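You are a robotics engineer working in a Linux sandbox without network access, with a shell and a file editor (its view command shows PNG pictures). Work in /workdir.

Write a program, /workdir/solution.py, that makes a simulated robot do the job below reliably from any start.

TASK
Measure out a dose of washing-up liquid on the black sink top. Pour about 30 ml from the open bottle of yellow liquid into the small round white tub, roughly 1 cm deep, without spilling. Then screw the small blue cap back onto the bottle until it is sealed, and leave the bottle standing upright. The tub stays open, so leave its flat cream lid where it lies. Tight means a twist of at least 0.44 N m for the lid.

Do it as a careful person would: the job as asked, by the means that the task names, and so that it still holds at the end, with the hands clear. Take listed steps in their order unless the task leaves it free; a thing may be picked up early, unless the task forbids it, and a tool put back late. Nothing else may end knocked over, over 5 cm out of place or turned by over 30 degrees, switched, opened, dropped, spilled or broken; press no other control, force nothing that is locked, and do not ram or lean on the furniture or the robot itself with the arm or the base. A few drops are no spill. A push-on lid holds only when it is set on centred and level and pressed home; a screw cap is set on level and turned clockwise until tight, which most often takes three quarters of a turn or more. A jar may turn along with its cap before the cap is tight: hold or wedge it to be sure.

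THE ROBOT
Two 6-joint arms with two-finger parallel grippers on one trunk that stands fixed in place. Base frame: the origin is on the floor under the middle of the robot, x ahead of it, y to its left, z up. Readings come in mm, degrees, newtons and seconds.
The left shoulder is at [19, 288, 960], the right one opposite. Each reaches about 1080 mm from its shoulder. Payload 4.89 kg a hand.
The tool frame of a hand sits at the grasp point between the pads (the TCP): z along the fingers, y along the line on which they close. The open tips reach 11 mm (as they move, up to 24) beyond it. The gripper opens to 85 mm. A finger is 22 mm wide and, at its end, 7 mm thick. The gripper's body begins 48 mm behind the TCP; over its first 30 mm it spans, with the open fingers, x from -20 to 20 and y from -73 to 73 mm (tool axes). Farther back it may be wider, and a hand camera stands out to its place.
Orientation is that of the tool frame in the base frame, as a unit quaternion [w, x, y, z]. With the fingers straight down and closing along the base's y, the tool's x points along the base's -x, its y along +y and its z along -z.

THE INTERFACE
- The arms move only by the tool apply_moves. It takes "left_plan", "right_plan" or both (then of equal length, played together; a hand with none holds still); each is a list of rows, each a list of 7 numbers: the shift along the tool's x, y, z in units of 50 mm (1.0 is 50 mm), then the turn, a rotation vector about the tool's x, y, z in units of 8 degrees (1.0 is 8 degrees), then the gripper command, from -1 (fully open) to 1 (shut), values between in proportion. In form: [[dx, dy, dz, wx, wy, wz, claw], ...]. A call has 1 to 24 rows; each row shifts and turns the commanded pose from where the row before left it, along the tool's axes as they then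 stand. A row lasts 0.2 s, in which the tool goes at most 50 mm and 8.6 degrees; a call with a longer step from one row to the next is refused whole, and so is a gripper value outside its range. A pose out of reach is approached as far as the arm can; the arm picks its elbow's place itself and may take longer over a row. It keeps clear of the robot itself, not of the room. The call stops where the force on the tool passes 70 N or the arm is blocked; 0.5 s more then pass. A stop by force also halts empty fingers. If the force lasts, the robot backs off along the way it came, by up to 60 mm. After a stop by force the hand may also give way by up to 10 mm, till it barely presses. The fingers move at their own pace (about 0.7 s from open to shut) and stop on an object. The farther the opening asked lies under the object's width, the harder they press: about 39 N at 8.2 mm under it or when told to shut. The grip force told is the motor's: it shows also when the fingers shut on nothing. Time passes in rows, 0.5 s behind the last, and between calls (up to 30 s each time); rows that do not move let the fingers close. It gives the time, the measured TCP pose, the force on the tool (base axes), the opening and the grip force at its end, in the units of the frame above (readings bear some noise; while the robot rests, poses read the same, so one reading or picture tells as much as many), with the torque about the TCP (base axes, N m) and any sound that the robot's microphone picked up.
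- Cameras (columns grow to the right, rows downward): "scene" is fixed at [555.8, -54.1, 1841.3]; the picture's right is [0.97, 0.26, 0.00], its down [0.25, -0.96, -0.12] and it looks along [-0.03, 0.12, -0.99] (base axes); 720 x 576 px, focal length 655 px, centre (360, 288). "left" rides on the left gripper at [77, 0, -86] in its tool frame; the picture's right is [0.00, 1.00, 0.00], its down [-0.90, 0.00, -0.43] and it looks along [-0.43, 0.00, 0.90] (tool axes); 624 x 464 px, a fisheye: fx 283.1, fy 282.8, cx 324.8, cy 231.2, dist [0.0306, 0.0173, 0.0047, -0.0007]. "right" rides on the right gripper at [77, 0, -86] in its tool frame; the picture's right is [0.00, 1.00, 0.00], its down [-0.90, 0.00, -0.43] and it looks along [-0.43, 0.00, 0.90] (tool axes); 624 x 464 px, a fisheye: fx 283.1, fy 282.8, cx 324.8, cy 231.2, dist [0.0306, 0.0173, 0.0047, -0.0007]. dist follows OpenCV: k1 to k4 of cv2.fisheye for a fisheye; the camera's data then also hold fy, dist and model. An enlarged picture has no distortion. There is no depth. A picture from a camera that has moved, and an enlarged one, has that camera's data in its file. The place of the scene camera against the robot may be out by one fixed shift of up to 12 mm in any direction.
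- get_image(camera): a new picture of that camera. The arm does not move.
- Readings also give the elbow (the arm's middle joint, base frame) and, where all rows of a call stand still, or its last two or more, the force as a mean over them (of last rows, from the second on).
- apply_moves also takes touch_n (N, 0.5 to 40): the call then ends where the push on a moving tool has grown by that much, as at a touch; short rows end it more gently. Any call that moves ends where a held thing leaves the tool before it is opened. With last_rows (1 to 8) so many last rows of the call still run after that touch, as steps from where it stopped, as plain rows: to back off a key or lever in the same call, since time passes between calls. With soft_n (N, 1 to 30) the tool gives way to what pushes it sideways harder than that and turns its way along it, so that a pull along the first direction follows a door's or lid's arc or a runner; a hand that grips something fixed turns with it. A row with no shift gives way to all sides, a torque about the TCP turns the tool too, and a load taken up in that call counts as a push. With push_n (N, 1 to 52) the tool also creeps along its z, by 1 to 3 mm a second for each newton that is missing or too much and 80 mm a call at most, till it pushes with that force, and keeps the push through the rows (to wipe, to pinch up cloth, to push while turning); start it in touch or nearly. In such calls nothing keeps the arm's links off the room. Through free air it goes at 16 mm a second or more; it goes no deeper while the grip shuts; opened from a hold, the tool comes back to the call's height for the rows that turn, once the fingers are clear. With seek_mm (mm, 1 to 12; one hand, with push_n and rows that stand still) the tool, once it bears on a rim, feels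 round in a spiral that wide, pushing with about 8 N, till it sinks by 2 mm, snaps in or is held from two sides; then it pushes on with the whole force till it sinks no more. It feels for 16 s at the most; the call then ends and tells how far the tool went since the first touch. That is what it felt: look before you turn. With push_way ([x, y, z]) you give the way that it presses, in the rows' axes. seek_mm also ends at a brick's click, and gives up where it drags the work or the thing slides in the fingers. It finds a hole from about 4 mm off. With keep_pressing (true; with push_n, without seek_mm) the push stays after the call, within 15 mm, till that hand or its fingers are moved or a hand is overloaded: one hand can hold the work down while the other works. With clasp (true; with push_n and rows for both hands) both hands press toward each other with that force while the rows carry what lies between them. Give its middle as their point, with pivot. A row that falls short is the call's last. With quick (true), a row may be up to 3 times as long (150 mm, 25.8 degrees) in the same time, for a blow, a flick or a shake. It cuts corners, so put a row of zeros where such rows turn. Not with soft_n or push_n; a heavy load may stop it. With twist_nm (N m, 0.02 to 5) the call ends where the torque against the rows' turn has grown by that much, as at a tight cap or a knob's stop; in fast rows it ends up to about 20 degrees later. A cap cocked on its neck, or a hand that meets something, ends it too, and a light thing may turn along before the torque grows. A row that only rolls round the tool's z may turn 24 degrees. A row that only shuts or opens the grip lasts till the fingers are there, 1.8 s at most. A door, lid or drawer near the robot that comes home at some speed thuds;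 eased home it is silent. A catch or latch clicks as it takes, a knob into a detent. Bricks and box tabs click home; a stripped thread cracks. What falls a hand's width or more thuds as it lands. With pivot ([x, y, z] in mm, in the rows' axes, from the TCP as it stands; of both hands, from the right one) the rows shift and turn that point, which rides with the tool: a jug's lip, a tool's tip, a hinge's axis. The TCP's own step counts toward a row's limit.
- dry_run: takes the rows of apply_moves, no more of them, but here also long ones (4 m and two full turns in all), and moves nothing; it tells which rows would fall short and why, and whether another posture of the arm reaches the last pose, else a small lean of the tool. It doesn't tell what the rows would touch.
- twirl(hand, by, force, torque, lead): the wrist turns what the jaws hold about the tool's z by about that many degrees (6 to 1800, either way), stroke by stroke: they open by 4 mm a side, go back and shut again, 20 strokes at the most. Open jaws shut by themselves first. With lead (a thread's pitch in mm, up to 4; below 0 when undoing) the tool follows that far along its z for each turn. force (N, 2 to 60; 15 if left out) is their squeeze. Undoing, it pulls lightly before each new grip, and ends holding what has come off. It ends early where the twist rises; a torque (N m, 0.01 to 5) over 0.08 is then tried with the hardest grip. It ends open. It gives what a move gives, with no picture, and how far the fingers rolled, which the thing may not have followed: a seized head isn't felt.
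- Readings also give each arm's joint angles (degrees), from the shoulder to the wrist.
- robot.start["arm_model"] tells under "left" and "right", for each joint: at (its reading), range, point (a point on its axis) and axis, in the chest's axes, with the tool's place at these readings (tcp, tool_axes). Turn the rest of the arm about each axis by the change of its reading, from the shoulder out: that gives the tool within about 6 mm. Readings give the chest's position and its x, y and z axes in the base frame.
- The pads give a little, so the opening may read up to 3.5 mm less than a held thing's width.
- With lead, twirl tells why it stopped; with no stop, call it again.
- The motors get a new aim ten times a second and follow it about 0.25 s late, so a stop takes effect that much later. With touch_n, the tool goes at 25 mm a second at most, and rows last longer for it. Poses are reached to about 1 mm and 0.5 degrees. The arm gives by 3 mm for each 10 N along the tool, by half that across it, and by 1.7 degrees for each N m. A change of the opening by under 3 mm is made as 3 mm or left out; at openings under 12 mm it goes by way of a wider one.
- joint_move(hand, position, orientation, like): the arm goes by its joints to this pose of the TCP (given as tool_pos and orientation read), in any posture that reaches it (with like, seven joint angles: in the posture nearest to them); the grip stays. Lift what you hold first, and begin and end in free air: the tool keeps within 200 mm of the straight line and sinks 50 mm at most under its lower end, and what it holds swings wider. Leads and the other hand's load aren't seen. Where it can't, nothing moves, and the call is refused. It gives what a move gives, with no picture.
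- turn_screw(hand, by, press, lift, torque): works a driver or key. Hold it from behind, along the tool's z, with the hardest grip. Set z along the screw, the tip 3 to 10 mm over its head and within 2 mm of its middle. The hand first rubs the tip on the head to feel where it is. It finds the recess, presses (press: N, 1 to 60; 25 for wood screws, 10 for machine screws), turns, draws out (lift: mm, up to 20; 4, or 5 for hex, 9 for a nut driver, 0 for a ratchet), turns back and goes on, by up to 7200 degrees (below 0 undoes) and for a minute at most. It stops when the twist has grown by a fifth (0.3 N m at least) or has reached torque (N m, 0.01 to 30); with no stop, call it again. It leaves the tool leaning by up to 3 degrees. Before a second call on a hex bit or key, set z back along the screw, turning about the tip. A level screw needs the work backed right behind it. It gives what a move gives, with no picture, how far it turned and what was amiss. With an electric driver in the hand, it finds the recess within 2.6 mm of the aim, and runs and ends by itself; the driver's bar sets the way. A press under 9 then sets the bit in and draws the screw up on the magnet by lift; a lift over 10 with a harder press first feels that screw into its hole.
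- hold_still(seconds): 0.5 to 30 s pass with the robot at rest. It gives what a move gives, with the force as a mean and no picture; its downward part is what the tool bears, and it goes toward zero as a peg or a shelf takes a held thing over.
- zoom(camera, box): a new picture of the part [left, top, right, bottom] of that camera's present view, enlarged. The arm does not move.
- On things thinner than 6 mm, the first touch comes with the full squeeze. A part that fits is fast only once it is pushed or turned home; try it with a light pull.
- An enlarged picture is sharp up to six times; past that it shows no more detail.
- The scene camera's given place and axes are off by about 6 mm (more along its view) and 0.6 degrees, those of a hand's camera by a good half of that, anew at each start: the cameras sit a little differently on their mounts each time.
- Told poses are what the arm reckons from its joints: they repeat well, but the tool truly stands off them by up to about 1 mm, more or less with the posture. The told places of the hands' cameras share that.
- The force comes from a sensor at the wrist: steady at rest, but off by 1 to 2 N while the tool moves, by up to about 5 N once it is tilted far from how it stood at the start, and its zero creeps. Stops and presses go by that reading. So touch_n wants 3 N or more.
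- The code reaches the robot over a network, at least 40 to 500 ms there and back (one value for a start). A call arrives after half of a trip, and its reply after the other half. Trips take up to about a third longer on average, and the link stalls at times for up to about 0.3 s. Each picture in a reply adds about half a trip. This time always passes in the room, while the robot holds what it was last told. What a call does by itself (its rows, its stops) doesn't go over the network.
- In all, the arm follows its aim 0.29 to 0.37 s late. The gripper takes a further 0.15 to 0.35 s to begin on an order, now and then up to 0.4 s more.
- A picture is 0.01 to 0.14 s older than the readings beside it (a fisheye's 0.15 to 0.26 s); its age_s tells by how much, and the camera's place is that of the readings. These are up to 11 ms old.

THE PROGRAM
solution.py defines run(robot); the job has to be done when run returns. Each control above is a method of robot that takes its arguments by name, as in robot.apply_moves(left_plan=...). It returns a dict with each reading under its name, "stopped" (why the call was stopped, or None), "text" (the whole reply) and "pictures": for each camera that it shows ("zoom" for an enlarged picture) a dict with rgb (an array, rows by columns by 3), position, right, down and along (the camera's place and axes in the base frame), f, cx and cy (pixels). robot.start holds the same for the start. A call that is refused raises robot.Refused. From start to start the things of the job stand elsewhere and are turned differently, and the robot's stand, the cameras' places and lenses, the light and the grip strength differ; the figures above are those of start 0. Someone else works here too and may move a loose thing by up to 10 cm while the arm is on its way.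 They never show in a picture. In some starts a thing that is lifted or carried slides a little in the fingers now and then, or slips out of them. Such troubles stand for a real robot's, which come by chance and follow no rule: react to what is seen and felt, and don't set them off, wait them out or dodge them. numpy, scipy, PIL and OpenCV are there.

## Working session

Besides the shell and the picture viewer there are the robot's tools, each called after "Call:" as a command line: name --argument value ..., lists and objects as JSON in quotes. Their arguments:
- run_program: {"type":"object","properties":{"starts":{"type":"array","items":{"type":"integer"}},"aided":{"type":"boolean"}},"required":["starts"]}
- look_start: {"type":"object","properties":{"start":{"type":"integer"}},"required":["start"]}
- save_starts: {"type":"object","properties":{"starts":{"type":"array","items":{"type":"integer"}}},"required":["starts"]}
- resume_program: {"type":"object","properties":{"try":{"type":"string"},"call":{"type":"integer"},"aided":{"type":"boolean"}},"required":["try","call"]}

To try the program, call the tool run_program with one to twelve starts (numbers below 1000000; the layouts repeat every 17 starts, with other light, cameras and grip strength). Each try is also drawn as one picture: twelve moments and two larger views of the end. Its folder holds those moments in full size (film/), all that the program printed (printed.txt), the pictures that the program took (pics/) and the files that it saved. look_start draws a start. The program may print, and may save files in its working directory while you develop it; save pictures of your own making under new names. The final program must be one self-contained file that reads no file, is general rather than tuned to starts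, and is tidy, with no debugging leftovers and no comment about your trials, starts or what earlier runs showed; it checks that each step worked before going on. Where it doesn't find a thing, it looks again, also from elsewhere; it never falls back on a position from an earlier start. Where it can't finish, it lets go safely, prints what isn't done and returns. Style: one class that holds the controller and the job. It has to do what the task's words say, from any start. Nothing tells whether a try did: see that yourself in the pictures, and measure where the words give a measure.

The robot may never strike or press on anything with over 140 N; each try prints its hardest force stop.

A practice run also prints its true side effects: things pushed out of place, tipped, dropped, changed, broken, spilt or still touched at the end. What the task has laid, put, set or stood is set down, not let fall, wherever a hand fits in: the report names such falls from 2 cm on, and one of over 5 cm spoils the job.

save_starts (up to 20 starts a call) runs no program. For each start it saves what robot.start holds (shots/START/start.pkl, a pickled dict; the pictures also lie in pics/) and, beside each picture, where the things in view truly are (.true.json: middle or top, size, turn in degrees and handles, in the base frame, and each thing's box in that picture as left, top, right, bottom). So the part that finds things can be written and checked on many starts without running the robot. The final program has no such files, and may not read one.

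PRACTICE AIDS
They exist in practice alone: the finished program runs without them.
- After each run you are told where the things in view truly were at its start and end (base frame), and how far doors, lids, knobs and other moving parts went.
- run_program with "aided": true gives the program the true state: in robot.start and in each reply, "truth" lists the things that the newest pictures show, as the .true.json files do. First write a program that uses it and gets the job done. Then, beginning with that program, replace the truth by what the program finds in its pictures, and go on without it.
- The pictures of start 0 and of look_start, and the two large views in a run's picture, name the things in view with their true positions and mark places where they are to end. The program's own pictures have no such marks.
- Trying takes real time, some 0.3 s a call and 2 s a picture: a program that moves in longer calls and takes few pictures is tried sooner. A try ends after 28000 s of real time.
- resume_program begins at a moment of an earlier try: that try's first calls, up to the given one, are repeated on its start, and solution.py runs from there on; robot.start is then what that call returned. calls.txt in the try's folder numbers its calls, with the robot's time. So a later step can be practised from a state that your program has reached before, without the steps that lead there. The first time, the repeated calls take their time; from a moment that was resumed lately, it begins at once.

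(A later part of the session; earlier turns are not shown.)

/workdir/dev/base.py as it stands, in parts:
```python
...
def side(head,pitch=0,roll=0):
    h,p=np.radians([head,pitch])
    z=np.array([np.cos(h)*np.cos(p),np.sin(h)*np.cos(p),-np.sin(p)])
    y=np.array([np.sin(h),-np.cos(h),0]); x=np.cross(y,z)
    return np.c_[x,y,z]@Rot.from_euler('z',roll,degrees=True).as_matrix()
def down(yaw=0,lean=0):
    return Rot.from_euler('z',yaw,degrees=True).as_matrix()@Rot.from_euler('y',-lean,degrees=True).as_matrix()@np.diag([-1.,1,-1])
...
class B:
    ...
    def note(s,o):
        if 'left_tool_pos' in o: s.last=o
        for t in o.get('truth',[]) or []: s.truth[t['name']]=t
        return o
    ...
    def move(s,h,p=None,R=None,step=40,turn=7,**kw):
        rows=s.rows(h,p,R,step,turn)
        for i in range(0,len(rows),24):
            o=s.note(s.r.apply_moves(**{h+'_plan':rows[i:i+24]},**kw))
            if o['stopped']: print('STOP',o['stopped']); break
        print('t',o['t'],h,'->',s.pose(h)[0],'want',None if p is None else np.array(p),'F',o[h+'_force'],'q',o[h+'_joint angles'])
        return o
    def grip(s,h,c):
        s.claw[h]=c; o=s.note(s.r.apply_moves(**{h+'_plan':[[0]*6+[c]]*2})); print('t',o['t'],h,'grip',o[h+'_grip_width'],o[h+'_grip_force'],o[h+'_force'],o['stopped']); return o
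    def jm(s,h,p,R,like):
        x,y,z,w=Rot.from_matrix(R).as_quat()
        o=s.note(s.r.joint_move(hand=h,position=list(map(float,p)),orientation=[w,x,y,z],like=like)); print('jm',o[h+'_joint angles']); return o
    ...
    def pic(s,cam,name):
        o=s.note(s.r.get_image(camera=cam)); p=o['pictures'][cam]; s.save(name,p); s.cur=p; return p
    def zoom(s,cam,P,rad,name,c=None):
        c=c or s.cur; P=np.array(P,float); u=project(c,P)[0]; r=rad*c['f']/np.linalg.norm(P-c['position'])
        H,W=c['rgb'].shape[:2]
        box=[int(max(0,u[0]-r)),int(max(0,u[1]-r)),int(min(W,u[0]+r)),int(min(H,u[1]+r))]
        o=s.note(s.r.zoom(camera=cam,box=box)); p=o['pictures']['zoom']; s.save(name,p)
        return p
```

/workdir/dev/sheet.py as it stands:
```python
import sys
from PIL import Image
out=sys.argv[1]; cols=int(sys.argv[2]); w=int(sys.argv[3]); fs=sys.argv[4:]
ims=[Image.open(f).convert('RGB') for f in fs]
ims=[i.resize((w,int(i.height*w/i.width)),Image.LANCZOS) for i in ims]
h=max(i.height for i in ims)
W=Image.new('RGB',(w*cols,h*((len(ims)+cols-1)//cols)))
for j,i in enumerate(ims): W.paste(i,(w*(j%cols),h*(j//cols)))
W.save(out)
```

View /workdir/pics/a.png

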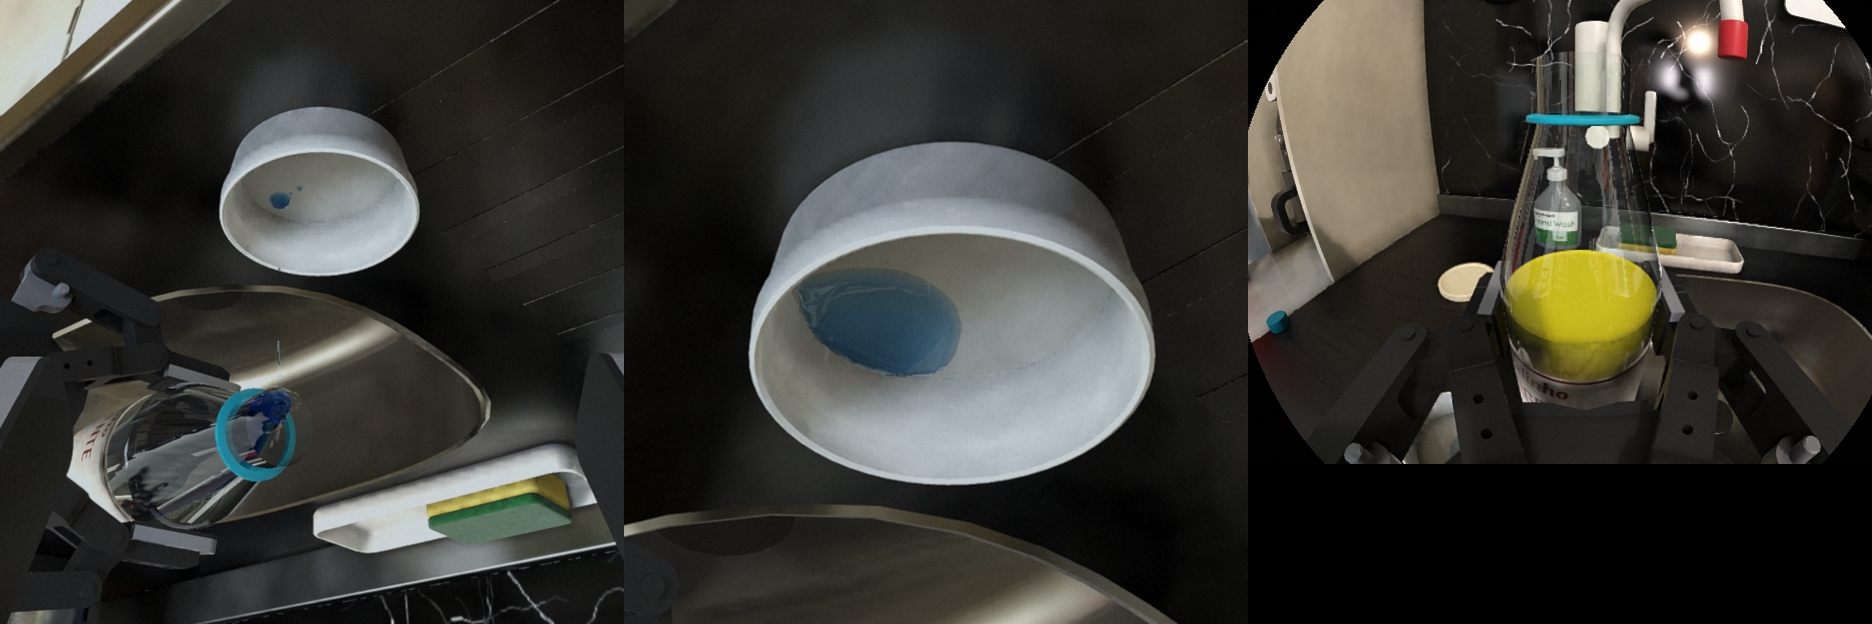

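View /workdir/runs/003_start4/film.png

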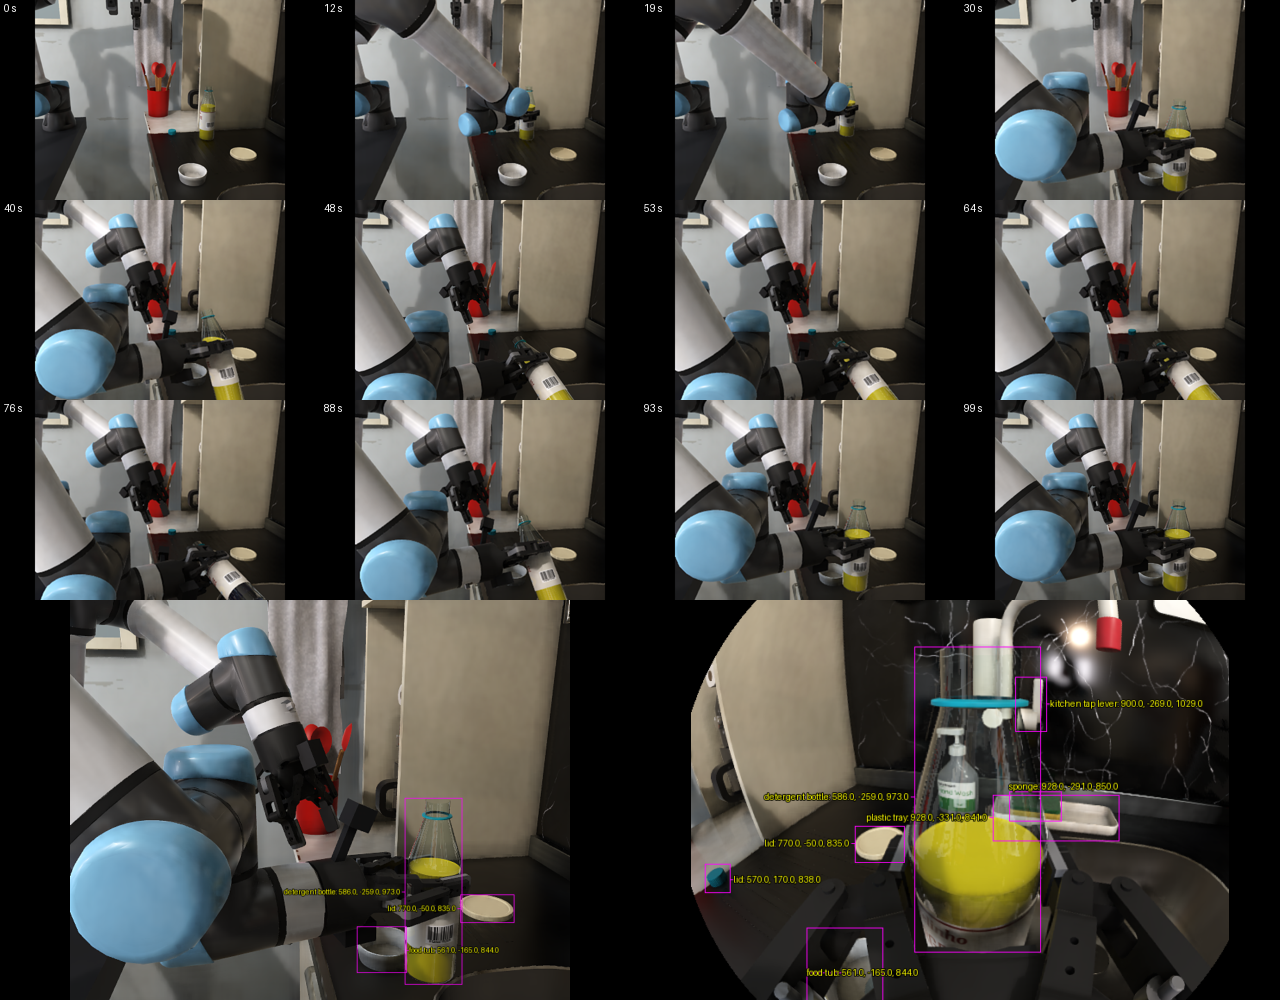

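```bash
cd /workdir/dev; sed -n 56,70p ../runs/003_start4/calls.txt; cat > e3.py <<'E'
def run(robot):
    b=B(robot); b.claw['right']=1; T=b.truth
    tub=np.array([561,-165,844.])
    h=15; m=np.array([-np.sin(np.radians(h)),np.cos(np.radians(h)),0])
    def pp(th):
        t=np.radians(th); R=side(h,0,-th)
        lip=tub+m*4; lip[2]=845+max(60*np.sin(t)+113*np.cos(t),208*np.cos(t)+16*np.sin(t))+(30*np.cos(t)**8)
        lip=lip-m*max(0,50-th)*1.5
        return lip-R@[93,-13,0],R
    b.pic('left','o65')
    k=0
    for th in [79,79.5,80,80.5]:
        b.move('right',*pp(th),step=15,turn=4)
        for j in range(3):
            t0=time.time()
            b.zoom('left',tub+[0,0,30],80,f'z{k:02d}'); 
            o=robot.hold_still(seconds=2); print(k,th,o['t'],time.time()-t0); k+=1
    b.pic('right','r80')
    b.move('right',*pp(70),step=15,turn=6)
    b.zoom('left',tub,60,'o1z')
    robot.hold_still(seconds=5)
    b.zoom('left',tub,60,'o2z')
    for th in [55,40,20,0]: b.move('right',*pp(th),step=15,turn=4)
    b.zoom('left',tub,60,'o3z')
    b.pic('right','g2')
    robot.hold_still(seconds=20)
    b.zoom('left',tub,60,'o4z')
    print(b.truth['detergent bottle'],b.truth['food tub'])
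E
cat base.py e3.py > ../solution.py
```

```text
56 73.3 s zoom
57 74.8 s hold_still
58 76.0 s apply_moves
59 76.3 s zoom
60 77.8 s hold_still
61 79.0 s apply_moves
62 79.2 s zoom
63 80.7 s hold_still
64 82.0 s apply_moves
65 82.3 s zoom
66 83.7 s hold_still
67 85.5 s apply_moves
68 85.8 s zoom
69 87.9 s apply_moves
70 90.1 s apply_moves
```

Call:
resume_program --try "003_start4" --call 61 --aided true

```text
start 4: the program ran to its end; ended at 162 s after 42 calls; force stops 0; side effects: detergent is still touched; picture: runs/004_start4/film.png
truly, at the start (base frame, mm): detergent bottle middle [696.0, 108.0, 934.0], turned -120.0 degrees; food tub middle [561.0, -165.0, 844.0], turned 164.0 degrees; silicone spoon middle [550.0, 398.0, 965.0], turned -90.0 degrees; air fryer timer dial middle [748.0, 297.0, 1066.0], turned to 0.0 degrees (shut 0.0, open 270.0); silicone spoon middle [503.0, 445.0, 966.0], turned 180.0 degrees; silicone spoon middle [597.0, 445.0, 965.0], turned 0.0 degrees; air fryer temperature dial middle [748.0, 387.0, 1066.0], turned to 0.0 degrees (shut 0.0, open 270.0); white cloth middle [545.0, 599.0, 1264.0], its own corners [[448.0, 604.0, 955.0], [642.0, 595.0, 947.0], [653.0, 616.0, 1160.0], [446.0, 606.0, 1156.0]], 3% lying open; silicone spoon middle [550.0, 491.0, 961.0], turned 89.0 degrees; lid middle [570.0, 170.0, 838.0], turned -90.0 degrees
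truly, at the end (base frame, mm): detergent bottle middle [581.0, -246.0, 973.0], turned -127.0 degrees; food tub middle [561.0, -165.0, 844.0], turned 165.0 degrees; lid middle [770.0, -50.0, 835.0], turned -90.0 degrees; lid middle [570.0, 170.0, 838.0], turned -90.0 degrees; kitchen tap lever middle [900.0, -269.0, 1029.0], turned to 0.0 degrees (shut 0.0, open 90.0); soap dispenser pump middle [920.0, -131.0, 988.0], slid to -0.0 (shut 0.0, open 13.0); soap dispenser middle [920.0, -141.0, 898.0], turned -90.0 degrees; sponge middle [928.0, -291.0, 850.0]; plastic tray middle [928.0, -331.0, 841.0], turned -90.0 degrees
truly, parts that move: air fryer timer dial turns from 0 (shut) to 270 (open) degrees: 0 at the start, 0 to 0 on the way, 0 at the end; air fryer temperature dial turns from 0 (shut) to 270 (open) degrees: 0 at the start, 0 to 0 on the way, 0 at the end; kitchen tap lever turns from 0 (shut) to 90 (open) degrees: 0 at the start, 0 to 0 on the way, 0 at the end; air fryer basket slides from 0 (shut) to 145 (open) mm: 0 at the start, 0 to 0 on the way, 0 at the end; soap dispenser pump slides from 0 (shut) to 13 (open) mm: -0 at the start, -0 to -0 on the way, -0 at the end
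t 80.6 right -> [ 583.9 -252.1  920.5] want [ 584.2 -251.7  920.5] F [0.5, 0.9, -4.9] q [-5.9, 14.4, 0.0, 139.6, 64.2, -69.0, -78.8]
0 79 83.8 57.22788333892822
1 79 87.0 52.27593374252319
2 79 90.3 31.1074059009552
t 91.5 right -> [ 583.9 -252.2  920. ] want [ 584.2 -251.8  920.4] F [0.5, 0.7, -5.1] q [-5.9, 14.1, 0.0, 139.4, 63.0, -69.0, -79.8]
3 79.5 94.7 14.365290880203247
4 79.5 98.0 15.720087766647339
5 79.5 101.2 17.841408729553223
t 102.4 right -> [ 584.4 -251.3  920.3] want [ 584.3 -251.8  920.4] F [0.1, 0.5, -5.0] q [-5.7, 14.2, 0.0, 139.4, 63.5, -69.2, -80.0]
6 80 105.6 14.743178129196167
7 80 108.8 15.366827487945557
8 80 112.1 14.924628496170044
t 113.2 right -> [ 584.1 -251.9  920.8] want [ 584.3 -251.8  920.3] F [-0.3, 0.5, -4.6] q [-5.6, 14.4, 0.0, 139.6, 64.3, -69.5, -80.4]
9 80.5 116.5 14.98108172416687
10 80.5 119.8 16.095168828964233
11 80.5 123.0 15.431104898452759
t 124.8 right -> [ 583.5 -249.8  920.6] want [ 583.7 -249.8  920.4] F [0.0, 0.8, -4.7] q [-5.2, 14.4, 0.0, 139.5, 64.0, -70.0, -70.3]
t 133.3 right -> [ 582.1 -241.2  934.6] want [ 581.6 -241.9  935.1] F [-0.5, 0.8, -5.2] q [-3.5, 11.8, 0.0, 138.6, 60.2, -71.6, -54.9]
t 135.1 right -> [ 582.  -243.3  955.8] want [ 581.9 -243.   955.3] F [0.1, 0.8, -5.4] q [-4.2, 8.1, 0.0, 137.9, 56.1, -70.7, -40.1]
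t 137.3 right -> [ 583.4 -247.5  980.8] want [ 583.  -247.1  981.2] F [-0.3, 0.9, -5.0] q [-5.1, 4.1, 0.0, 136.5, 50.6, -69.6, -20.2]
t 139.4 right -> [ 582.8 -246.1  990.6] want [ 582.7 -246.1  990. ] F [-0.2, 1.0, -4.9] q [-4.5, 2.6, 0.0, 135.8, 48.2, -70.5, 0.3]
{'name': 'detergent bottle', 'centre': [581.0, -246.0, 973.0], 'size': [58.0, 58.0, 208.0], 'yaw': -127.0, 'tilt': 1, 'foot_top_z': [869.0, 1078.0]} {'name': 'food tub', 'centre': [561.0, -165.0, 844.0], 'size': [78.0, 78.0, 27.0], 'yaw': 165.0, 'tilt': 0, 'foot_top_z': [830.0, 857.0]}
```

```bash
cd /workdir/runs/004_start4; python3 /workdir/dev/sheet.py /workdir/pics/a.png 3 500 r80.png o1z.png o2z.png o3z.png o4z.png g2.png; python3 /workdir/dev/sheet.py /workdir/pics/b.png 6 300 z*.png
```

```text
(no output)
```

View /workdir/pics/b.png

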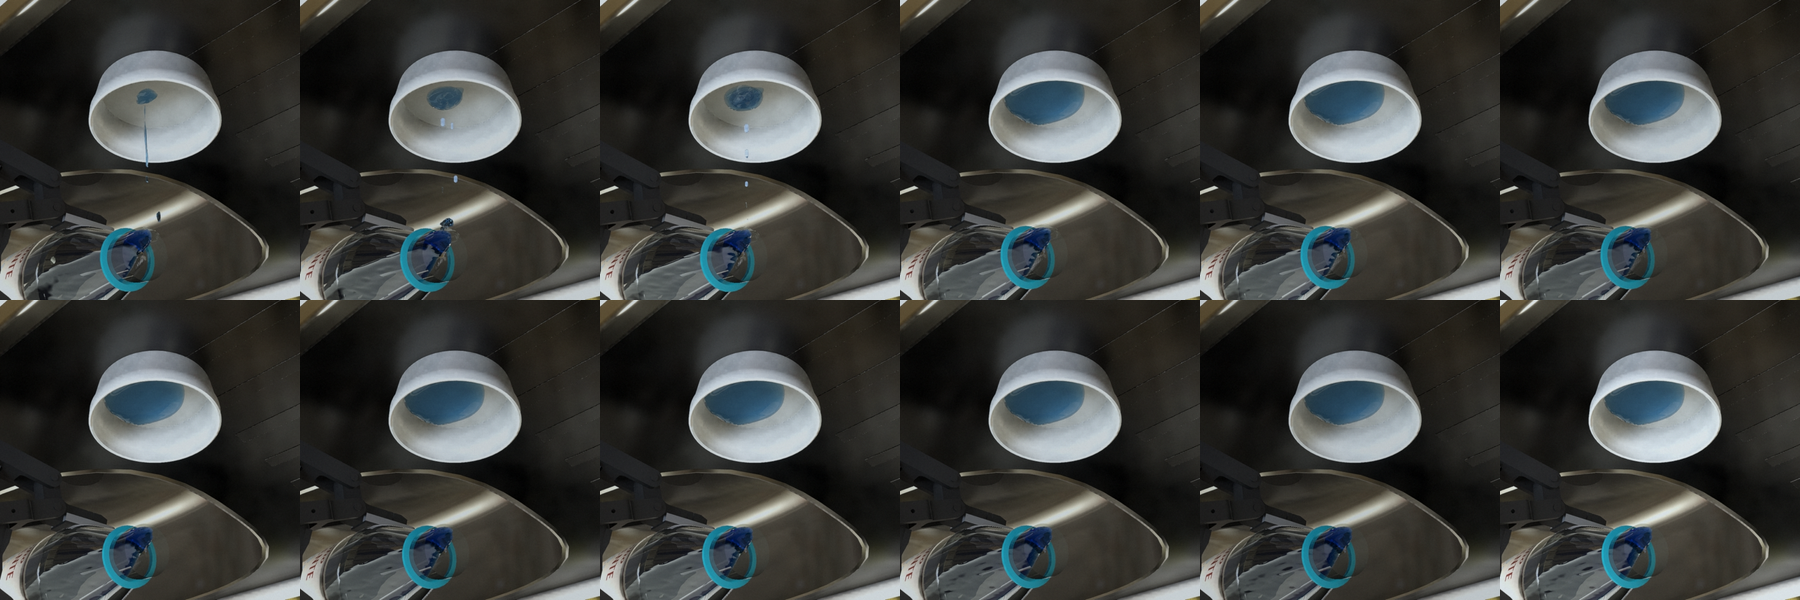

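View /workdir/pics/a.png

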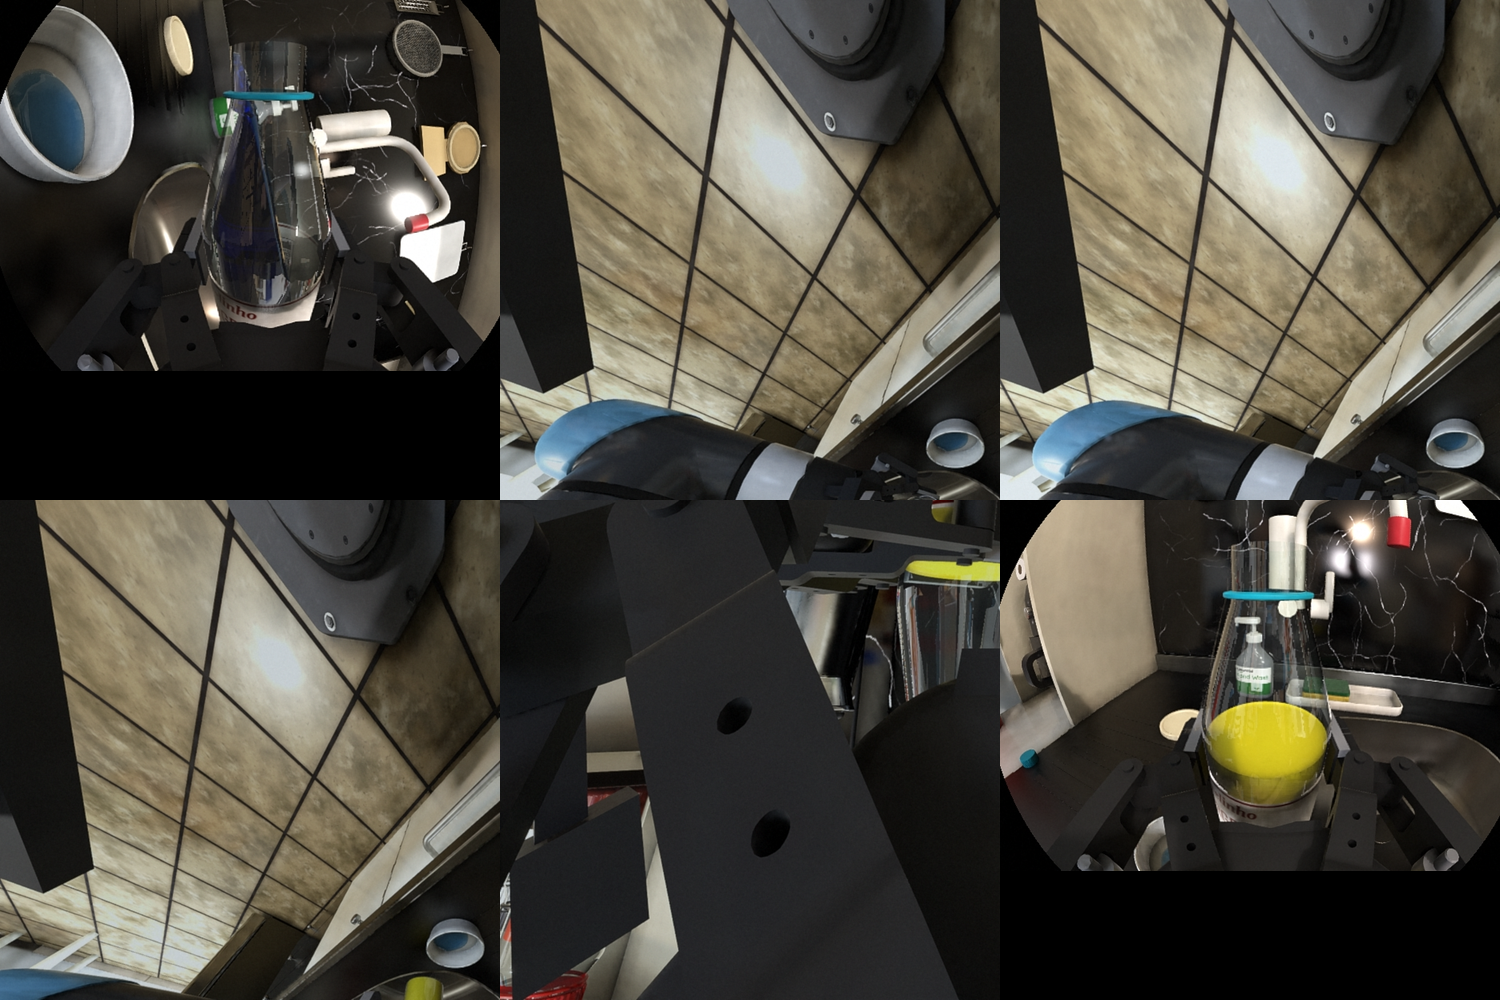

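```bash
cd /workdir/dev
cat > e4.py <<'E'
def run(robot):
    b=B(robot); T=b.truth
    bot=np.array(T['detergent bottle']['centre']); tub=np.array(T['food tub']['centre']); cap=np.array([570.,220,838])
    b.move('left',[400,300,1230],down())
    b.move('right',[560,-20,1180],down(0,15)); b.pic('right','survey')
    b.move('right',[400,-250,1200],down())
    b.jm('right',[480,-200,1080],side(30),[10,10,0,115,55,-70,0])
    d=side(30)[:,2]
    p=bot-d*110; p[2]=1000; b.move('right',p,side(30))
    p[2]=945; b.move('right',p,side(30))
    p=bot*1.; p[2]=945; b.move('right',p,side(30),step=15)
    b.grip('right',1); b.pic('right','g0')
    b.move('left',cap+[0,0,200],down()); b.claw['left']=-0.3; b.move('left',cap+[0,0,70],down()); b.pic('left','c0')
    b.move('left',[cap[0],cap[1],856],down(),step=15); b.pic('left','c1')
    b.grip('left',1); b.pic('left','c2')
    b.move('left',[cap[0],cap[1],1090],down()); b.pic('left','c3')
    b.move('left',[bot[0],bot[1],1090],down()); b.pic('left','c4');b.pic('right','r4')
    b.move('left',[bot[0],bot[1],1068],down(),step=10); b.pic('left','c5');b.pic('right','r5')
    print([t for t in b.last['truth'] if t['name'] in('lid','detergent bottle')])
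    o=b.move('left',[bot[0],bot[1],1040],down(),step=2,touch_n=5); print(o['text']); b.pic('right','r6')
    print([t for t in b.last['truth'] if t['name'] in('lid','detergent bottle')])
    o=b.note(robot.twirl(hand='left',by=720,lead=3,torque=0.6)); print(o['text']); b.pic('right','r7'); b.pic('left','c7')
    print([t for t in b.last['truth'] if t['name'] in('lid','detergent bottle')])
E
cat base.py e4.py > ../solution.py
```

```text
(no output)
```

Call:
run_program --starts '[5]' --aided true

```text
start 5: the program ran to its end; ended at 66 s after 30 calls; force stops 0; side effects: detergent is still touched; picture: runs/005_start5/film.png
truly, at the start (base frame, mm): detergent bottle middle [632.0, 22.0, 934.0], turned 130.0 degrees; food tub middle [570.0, -122.0, 844.0], turned 93.0 degrees; air fryer timer dial middle [748.0, 347.0, 1066.0], turned to 0.0 degrees (shut 0.0, open 270.0); silicone spoon middle [550.0, 448.0, 965.0], turned -90.0 degrees; silicone spoon middle [503.0, 495.0, 966.0], turned 180.0 degrees; air fryer temperature dial middle [748.0, 437.0, 1066.0], turned to 0.0 degrees (shut 0.0, open 270.0); silicone spoon middle [597.0, 495.0, 965.0], turned 0.0 degrees; silicone spoon middle [550.0, 541.0, 961.0], turned 89.0 degrees; squashed roll of baking paper middle [830.0, 440.0, 1176.0], turned -90.0 degrees; lid middle [570.0, 220.0, 838.0], turned -90.0 degrees; white cloth middle [545.0, 649.0, 1264.0], its own corners [[448.0, 654.0, 955.0], [642.0, 645.0, 947.0], [653.0, 666.0, 1160.0], [446.0, 656.0, 1156.0]], 3% lying open; utensil pot middle [550.0, 495.0, 898.0], turned -90.0 degrees; air fryer basket middle [804.0, 392.0, 922.0], slid to 0.0 (shut 0.0, open 145.0)
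truly, at the end (base frame, mm): detergent bottle middle [632.0, 22.0, 934.0], turned 130.0 degrees; food tub middle [570.0, -122.0, 844.0], turned 93.0 degrees; lid middle [600.0, 127.0, 838.0], turned -76.0 degrees; lid middle [770.0, 0.0, 835.0], turned -90.0 degrees; soap dispenser pump middle [920.0, 0.0, 988.0], slid to -0.0 (shut 0.0, open 13.0); soap dispenser middle [920.0, -10.0, 898.0], turned -90.0 degrees; air fryer timer dial middle [748.0, 347.0, 1066.0], turned to 0.0 degrees (shut 0.0, open 270.0); sponge middle [928.0, -160.0, 850.0]; kitchen tap lever middle [900.0, -219.0, 1029.0], turned to 0.0 degrees (shut 0.0, open 90.0); plastic tray middle [928.0, -200.0, 841.0], turned -90.0 degrees; air fryer basket middle [804.0, 392.0, 922.0], slid to 0.0 (shut 0.0, open 145.0); air fryer temperature dial middle [748.0, 437.0, 1066.0], turned to 0.0 degrees (shut 0.0, open 270.0); silicone spoon middle [550.0, 448.0, 965.0], turned -90.0 degrees
truly, parts that move: air fryer timer dial turns from 0 (shut) to 270 (open) degrees: 0 at the start, 0 to 0 on the way, 0 at the end; air fryer temperature dial turns from 0 (shut) to 270 (open) degrees: 0 at the start, 0 to 0 on the way, 0 at the end; air fryer basket slides from 0 (shut) to 145 (open) mm: 0 at the start, 0 to 0 on the way, 0 at the end; soap dispenser pump slides from 0 (shut) to 13 (open) mm: -0 at the start, -0 to -0 on the way, -0 at the end; kitchen tap lever turns from 0 (shut) to 90 (open) degrees: 0 at the start, 0 to 0 on the way, 0 at the end
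01, 0.0, 1.0, 0.0]
left_force: [-0.1, 0.0, 1.7]
left_torque: [0.01, -0.04, 0.02]
left_grip_width: 0.0
left_grip_force: 26.3
left_joint angles: [23.8, 27.2, 0.0, 67.7, 94.8, 89.9, 23.7]
left_elbow: [235.1, 334.8, 1338.1]
right_tool_pos: [632.3, 22.1, 944.4]
right_orientation: [-0.182, 0.682, 0.185, 0.684]
right_force: [-2.8, 0.3, -4.0]
right_torque: [0.31, -0.46, -0.2]
right_grip_width: 56.8
right_grip_force: 35.9
right_joint angles: [25.4, 28.3, 0.0, 109.4, 47.8, -85.4, -0.3]
right_elbow: [239.0, -327.0, 1334.0]
left joints allow a turn about the tool's z of: [190.0, -150.0]
chest position: [-0.1, 0.0, 959.9]
chest axes: [[1.0, 0.0, 0.0], [0.0, 1.0, 0.0], [0.0, 0.0, 1.0]]
stopped in row 6 (left hand): the force on the tool changed by as much as was asked; the commanded pose now lies on the row's line, as far along as the tool got
[{'name': 'detergent bottle', 'centre': [632.0, 22.0, 934.0], 'size': [58.0, 58.0, 208.0], 'yaw': 130.0, 'tilt': 0, 'foot_top_z': [830.0, 1038.0]}, {'name': 'lid', 'centre': [600.0, 127.0, 838.0], 'size': [32.0, 32.0, 16.0], 'yaw': -76.0, 'tilt': 0, 'foot_top_z': [830.0, 846.0]}, {'name': 'lid', 'centre': [770.0, 0.0, 835.0], 'size': [86.0, 86.0, 10.0], 'yaw': -90.0, 'tilt': 0, 'foot_top_z': [830.0, 839.0]}]
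t: 65.2
left_tool_pos: [632.4, 21.9, 1063.0]
left_orientation: [0.001, -0.086, 0.996, 0.0]
left_force: [-0.6, -0.1, 0.4]
left_mean force: [-0.31, 0.06, 0.44]
left_torque: [0.03, -0.06, 0.02]
left_grip_width: 0.0
left_grip_force: 29.6
left_joint angles: [23.7, 27.1, 0.0, 67.9, 95.0, 90.0, 33.7]
left_elbow: [234.2, 336.1, 1337.8]
right_tool_pos: [632.3, 22.1, 944.4]
right_orientation: [-0.182, 0.682, 0.185, 0.684]
right_force: [-2.3, 0.0, -4.0]
right_mean force: [-2.46, 0.14, -4.03]
right_torque: [0.29, -0.46, -0.09]
right_grip_width: 56.5
right_grip_force: 36.5
right_joint angles: [25.4, 28.3, 0.0, 109.4, 47.8, -85.4, -0.3]
right_elbow: [239.0, -327.0, 1334.0]
chest position: [-0.1, 0.0, 959.9]
chest axes: [[1.0, 0.0, 0.0], [0.0, 1.0, 0.0], [0.0, 0.0, 1.0]]
fingers rolled: 170.0
strokes: 2
stopped: the grip shut on nothing
[{'name': 'detergent bottle', 'centre': [632.0, 22.0, 934.0], 'size': [58.0, 58.0, 208.0], 'yaw': 130.0, 'tilt': 0, 'foot_top_z': [830.0, 1038.0]}, {'name': 'lid', 'centre': [600.0, 127.0, 838.0], 'size': [32.0, 32.0, 16.0], 'yaw': -76.0, 'tilt': 0, 'foot_top_z': [830.0, 846.0]}, {'name': 'lid', 'centre': [770.0, 0.0, 835.0], 'size': [86.0, 86.0, 10.0], 'yaw': -90.0, 'tilt': 0, 'foot_top_z': [830.0, 839.0]}]
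```

```bash
cd /workdir/runs/005_start5; python3 /workdir/dev/sheet.py /workdir/pics/a.png 3 560 survey.png c0.png r6.png; sed -n 10,14p calls.txt; cd /workdir/dev; cat > e5.py <<'E'
def run(robot):
    b=B(robot); b.claw['right']=1
    def tr(tag):
        for t in b.last['truth']:
            if t['name']=='lid' and t['size'][0]<40: b.cap=np.array(t['centre']); print(tag,t)
            if t['name']=='detergent bottle': b.bot=np.array(t['centre']); print(tag,t)
    b.pic('left','c0');tr('a'); cap=b.cap; bot=np.array([632,22,934.])
    b.move('left',cap+[0,0,70],down()); b.pic('left','c0'); tr('b'); cap=b.cap
    b.move('left',[cap[0],cap[1],856],down(),step=15); b.pic('left','c1')
    b.grip('left',1); b.pic('left','c2')
    b.move('left',[cap[0],cap[1],1090],down()); b.pic('left','c3')
    b.move('left',[bot[0],bot[1],1090],down()); b.pic('left','c4');b.pic('right','r4')
    b.move('left',[bot[0],bot[1],1070],down(),step=10); b.pic('left','c5');b.pic('right','r5'); tr('c')
    o=b.move('left',[bot[0],bot[1],1040],down(),step=2,touch_n=5); b.pic('right','r6'); tr('d')
    o=b.note(robot.twirl(hand='left',by=720,lead=3,torque=0.6)); print(o['text']); b.pic('right','r7'); tr('e'); b.pic('left','c7')
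E
cat base.py e5.py > ../solution.py
```

```text
10 20.3 s get_image
11 22.9 s apply_moves
12 24.7 s apply_moves
13 25.0 s get_image
14 27.0 s apply_moves
```

View /workdir/pics/a.png

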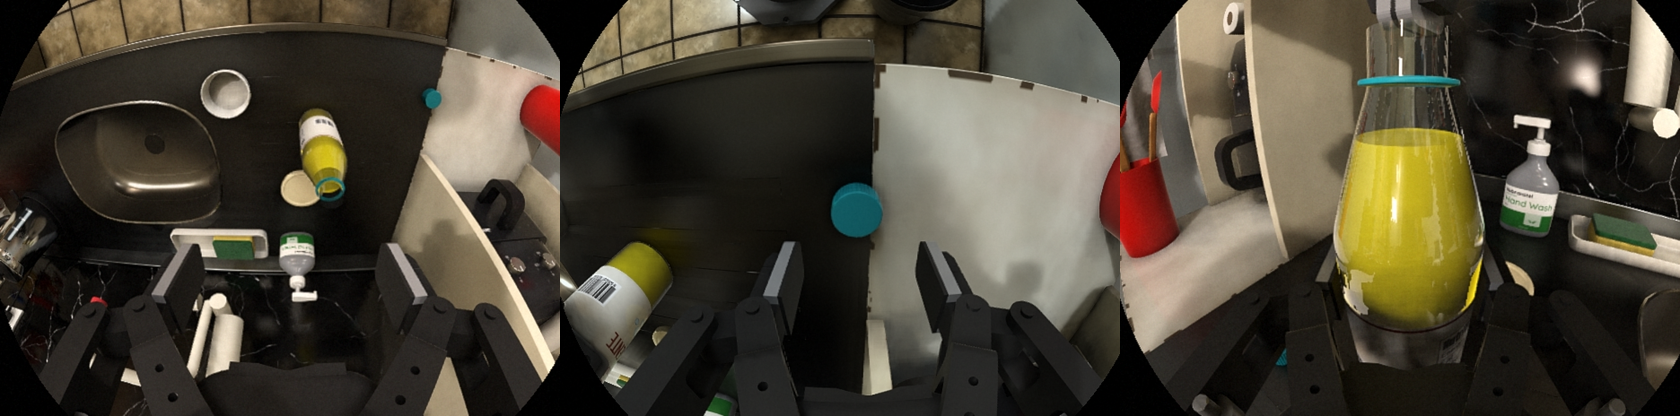

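```bash
cd /workdir/runs/005_start5; python3 /workdir/dev/sheet.py /workdir/pics/a.png 3 500 c1.png c2.png c3.png; sed -n 8,16p printed.txt | cut -c1-150
```

```text
t 20.0 right grip 56.8 36.5 [-2.9, 0.4, -4.2] None
t 22.9 left -> [ 569.7  220.8 1038.1] want [ 570.  220. 1038.] F [-0.4, 0.3, 0.1] q [7.2, 7.1, 0.0, 97.9, 104.9, 90.0, 7.2]
t 24.7 left -> [570.3 220.5 907.7] want [570. 220. 908.] F [-0.1, 0.0, 0.7] q [7.3, 14.8, 0.0, 109.5, 124.1, 90.2, 7.3]
t 27.0 left -> [570.  219.8 856.7] want [570. 220. 856.] F [-0.2, -0.1, 0.5] q [7.3, 19.3, 0.0, 112.7, 131.9, 90.2, 7.3]
t 30.2 left grip 31.5 36.9 [-0.3, 0.0, 0.9] None
t 32.9 left -> [ 569.9  219.7 1089.2] want [ 570.  220. 1090.] F [-0.4, 0.5, 0.2] q [7.3, 5.8, 0.0, 91.7, 97.4, 90.0, 7.3]
STOP stopped in row 5 (left hand): the held thing left the tool; the commanded pose is now the measured one
t 35.5 left -> [ 619.5   61.8 1090.2] want [ 632.   22. 1090.] F [0.0, 0.4, -0.1] q [21.0, 22.1, 0.0, 71.0, 93.0, 90.0, 21.0]
t 38.5 left -> [ 632.3   21.4 1067.9] want [ 632.   22. 1068.] F [-0.6, 0.2, 0.5] q [23.8, 27.1, 0.0, 67.0, 94.0, 90.0, 23.8]
```

View /workdir/pics/a.png

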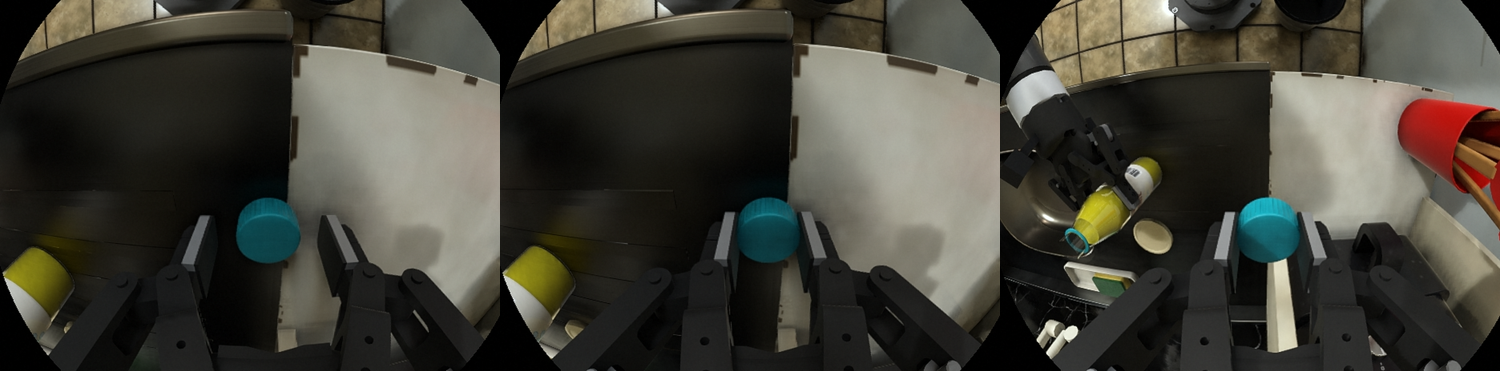

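```bash
cd /workdir/dev
cat > e5.py <<'E'
def run(robot):
    b=B(robot)
    def tr(tag):
        for t in b.last['truth']:
            if t['name']=='lid' and t['size'][0]<40: b.cap=np.array(t['centre']); print(tag,t)
            if t['name']=='detergent bottle': b.bot=np.array(t['centre']); print(tag,t)
    tr('s'); bot=b.bot
    b.move('left',[400,300,1230],down())
    b.move('right',[560,-20,1180],down(0,15)); b.pic('right','survey')
    b.move('right',[400,-250,1200],down())
    b.jm('right',[480,-200,1080],side(30),[10,10,0,115,55,-70,0])
    d=side(30)[:,2]
    p=bot-d*110; p[2]=1000; b.move('right',p,side(30))
    p[2]=945; b.move('right',p,side(30)); b.pic('right','pre')
    p=bot*1.; p[2]=945; b.move('right',p,side(30),step=15)
    b.grip('right',1); b.pic('right','g0')
    b.move('right',p+[0,0,10],side(30),step=5)
    bot=np.array([600.,-20,934]); p=bot+[0,0,21]
    b.move('right',p,side(30),step=15)
    b.move('right',p-[0,0,25],side(30),step=2,touch_n=5); b.pic('right','g1'); tr('g')
    cap=b.cap
    b.move('left',cap+[0,0,200],down()); b.claw['left']=-0.3; b.move('left',cap+[0,0,70],down()); b.pic('left','c0'); tr('b'); cap=b.cap
    b.move('left',[cap[0],cap[1],856],down(),step=15); b.pic('left','c1')
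    b.grip('left',1); b.pic('left','c2')
    b.move('left',[cap[0],cap[1],1090],down()); b.pic('left','c3')
    b.move('left',[bot[0],bot[1],1090],down()); b.pic('left','c4');b.pic('right','r4')
    b.move('left',[bot[0],bot[1],1070],down(),step=10); b.pic('left','c5');b.pic('right','r5'); tr('c')
    o=b.move('left',[bot[0],bot[1],1040],down(),step=2,touch_n=5); b.pic('right','r6'); tr('d')
    o=b.note(robot.twirl(hand='left',by=720,lead=3,torque=0.6)); print(o['text']); b.pic('right','r7'); tr('e'); b.pic('left','c7')
E
cat base.py e5.py > ../solution.py
```

```text
(no output)
```

Call:
run_program --starts '[10]' --aided true

```text
start 10: the program ran to its end; ended at 60 s after 35 calls; force stops 0; side effects: detergent is still touched; picture: runs/006_start10/film.png
truly, at the start (base frame, mm): detergent bottle middle [674.0, 32.0, 934.0], turned 73.0 degrees; food tub middle [575.0, -173.0, 844.0], turned 50.0 degrees; silicone spoon middle [550.0, 398.0, 965.0], turned -90.0 degrees; air fryer timer dial middle [748.0, 297.0, 1066.0], turned to 0.0 degrees (shut 0.0, open 270.0); silicone spoon middle [503.0, 445.0, 966.0], turned 180.0 degrees; air fryer temperature dial middle [748.0, 387.0, 1066.0], turned to 0.0 degrees (shut 0.0, open 270.0); silicone spoon middle [597.0, 445.0, 965.0], turned 0.0 degrees; silicone spoon middle [550.0, 490.0, 961.0], turned 89.0 degrees; white cloth middle [545.0, 599.0, 1264.0], its own corners [[448.0, 604.0, 955.0], [642.0, 595.0, 947.0], [653.0, 615.0, 1160.0], [446.0, 605.0, 1156.0]], 3% lying open; utensil pot middle [550.0, 445.0, 898.0], turned -90.0 degrees; kitchen tap lever middle [900.0, -269.0, 1029.0], turned to 0.0 degrees (shut 0.0, open 90.0); lid middle [570.0, 170.0, 838.0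], turned -90.0 degrees; air fryer basket middle [804.0, 342.0, 922.0], slid to 0.0 (shut 0.0, open 145.0); lid middle [770.0, -50.0, 835.0], turned -90.0 degrees
truly, at the end (base frame, mm): detergent bottle middle [614.0, -11.0, 934.0], turned 78.0 degrees; food tub middle [575.0, -173.0, 844.0], turned 50.0 degrees; lid middle [770.0, -50.0, 835.0], turned -90.0 degrees; soap dispenser pump middle [920.0, -35.0, 988.0], slid to -0.0 (shut 0.0, open 13.0); soap dispenser middle [920.0, -45.0, 898.0], turned -90.0 degrees; air fryer timer dial middle [748.0, 297.0, 1066.0], turned to 0.0 degrees (shut 0.0, open 270.0); lid middle [553.0, 310.0, 838.0], turned 112.0 degrees; sponge middle [928.0, -195.0, 850.0]; kitchen tap lever middle [900.0, -269.0, 1029.0], turned to 0.0 degrees (shut 0.0, open 90.0); plastic tray middle [928.0, -235.0, 841.0], turned -90.0 degrees; air fryer basket middle [804.0, 342.0, 922.0], slid to 0.0 (shut 0.0, open 145.0); silicone spoon middle [550.0, 398.0, 965.0], turned -89.0 degrees; air fryer temperature dial middle [748.0, 387.0, 1066.0], turned to 0.0 degrees (shut 0.0, open 270.0)
truly, parts that move: air fryer timer dial turns from 0 (shut) to 270 (open) degrees: 0 at the start, 0 to 0 on the way, 0 at the end; air fryer temperature dial turns from 0 (shut) to 270 (open) degrees: 0 at the start, 0 to 0 on the way, 0 at the end; kitchen tap lever turns from 0 (shut) to 90 (open) degrees: 0 at the start, 0 to 0 on the way, 0 at the end; air fryer basket slides from 0 (shut) to 145 (open) mm: 0 at the start, 0 to 0 on the way, 0 at the end; soap dispenser pump slides from 0 (shut) to 13 (open) mm: -0 at the start, -0 to -0 on the way, -0 at the end
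ip 31.5 33.2 [-0.2, 0.3, 0.7] None
t 31.4 left -> [ 570.4  169.9 1089.7] want [ 570.  170. 1090.] F [0.0, 0.0, 0.0] q [12.5, 8.7, 0.0, 88.4, 96.9, 90.1, 12.6]
STOP stopped in row 1 (left hand): the held thing left the tool; the commanded pose is now the measured one
t 32.2 left -> [ 571.8  160.1 1090.2] want [ 600.  -20. 1090.] F [-0.2, 0.3, 0.7] q [13.5, 9.5, 0.0, 87.3, 96.7, 90.1, 13.5]
t 37.0 left -> [ 600.8  -21.  1069.9] want [ 600.  -20. 1070.] F [-0.9, 0.1, 0.8] q [28.1, 27.2, 0.0, 66.6, 93.6, 90.1, 28.2]
c {'name': 'detergent bottle', 'centre': [614.0, -11.0, 934.0], 'size': [58.0, 58.0, 208.0], 'yaw': 78.0, 'tilt': 1, 'foot_top_z': [830.0, 1039.0]}
c {'name': 'lid', 'centre': [553.0, 310.0, 838.0], 'size': [32.0, 32.0, 16.0], 'yaw': 112.0, 'tilt': 180, 'foot_top_z': [830.0, 846.0]}
STOP stopped in row 7 (left hand): the force on the tool changed by as much as was asked; the commanded pose now lies on the row's line, as far along as the tool got
t 39.3 left -> [ 601.1  -20.3 1062.6] want [ 600.  -20. 1040.] F [0.1, -0.7, 2.3] q [28.1, 27.1, 0.0, 67.8, 94.9, 90.0, 28.1]
d {'name': 'detergent bottle', 'centre': [614.0, -11.0, 934.0], 'size': [58.0, 58.0, 208.0], 'yaw': 78.0, 'tilt': 1, 'foot_top_z': [830.0, 1039.0]}
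d {'name': 'lid', 'centre': [553.0, 310.0, 838.0], 'size': [32.0, 32.0, 16.0], 'yaw': 112.0, 'tilt': 180, 'foot_top_z': [830.0, 846.0]}
t: 59.9
left_tool_pos: [600.4, -20.5, 1062.6]
left_orientation: [0.002, -0.001, 1.0, -0.001]
left_force: [0.2, -0.6, 0.3]
left_mean force: [0.4, 0.07, 0.95]
left_torque: [0.08, 0.03, 0.03]
left_grip_width: 0.0
left_grip_force: 26.4
left_joint angles: [28.1, 26.9, 0.0, 68.1, 95.3, 90.0, 28.2]
left_elbow: [227.0, 323.0, 1339.0]
right_tool_pos: [600.2, -20.0, 956.7]
right_orientation: [-0.184, 0.683, 0.184, 0.683]
right_force: [-0.2, 1.1, -7.3]
right_mean force: [-0.58, 0.62, -7.16]
right_torque: [0.11, -0.21, -0.08]
right_grip_width: 56.4
right_grip_force: 34.0
right_joint angles: [22.0, 21.6, 0.0, 117.9, 49.5, -81.7, 0.0]
right_elbow: [203.1, -355.0, 1355.1]
chest position: [0.1, 0.1, 960.2]
chest axes: [[1.0, 0.0, -0.0001], [0.0, 1.0, 0.0], [0.0001, 0.0, 1.0]]
fingers rolled: 180.0
strokes: 2
stopped: the grip shut on nothing
e {'name': 'detergent bottle', 'centre': [614.0, -11.0, 934.0], 'size': [58.0, 58.0, 208.0], 'yaw': 78.0, 'tilt': 1, 'foot_top_z': [830.0, 1039.0]}
e {'name': 'lid', 'centre': [553.0, 310.0, 838.0], 'size': [32.0, 32.0, 16.0], 'yaw': 112.0, 'tilt': 180, 'foot_top_z': [830.0, 846.0]}
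```

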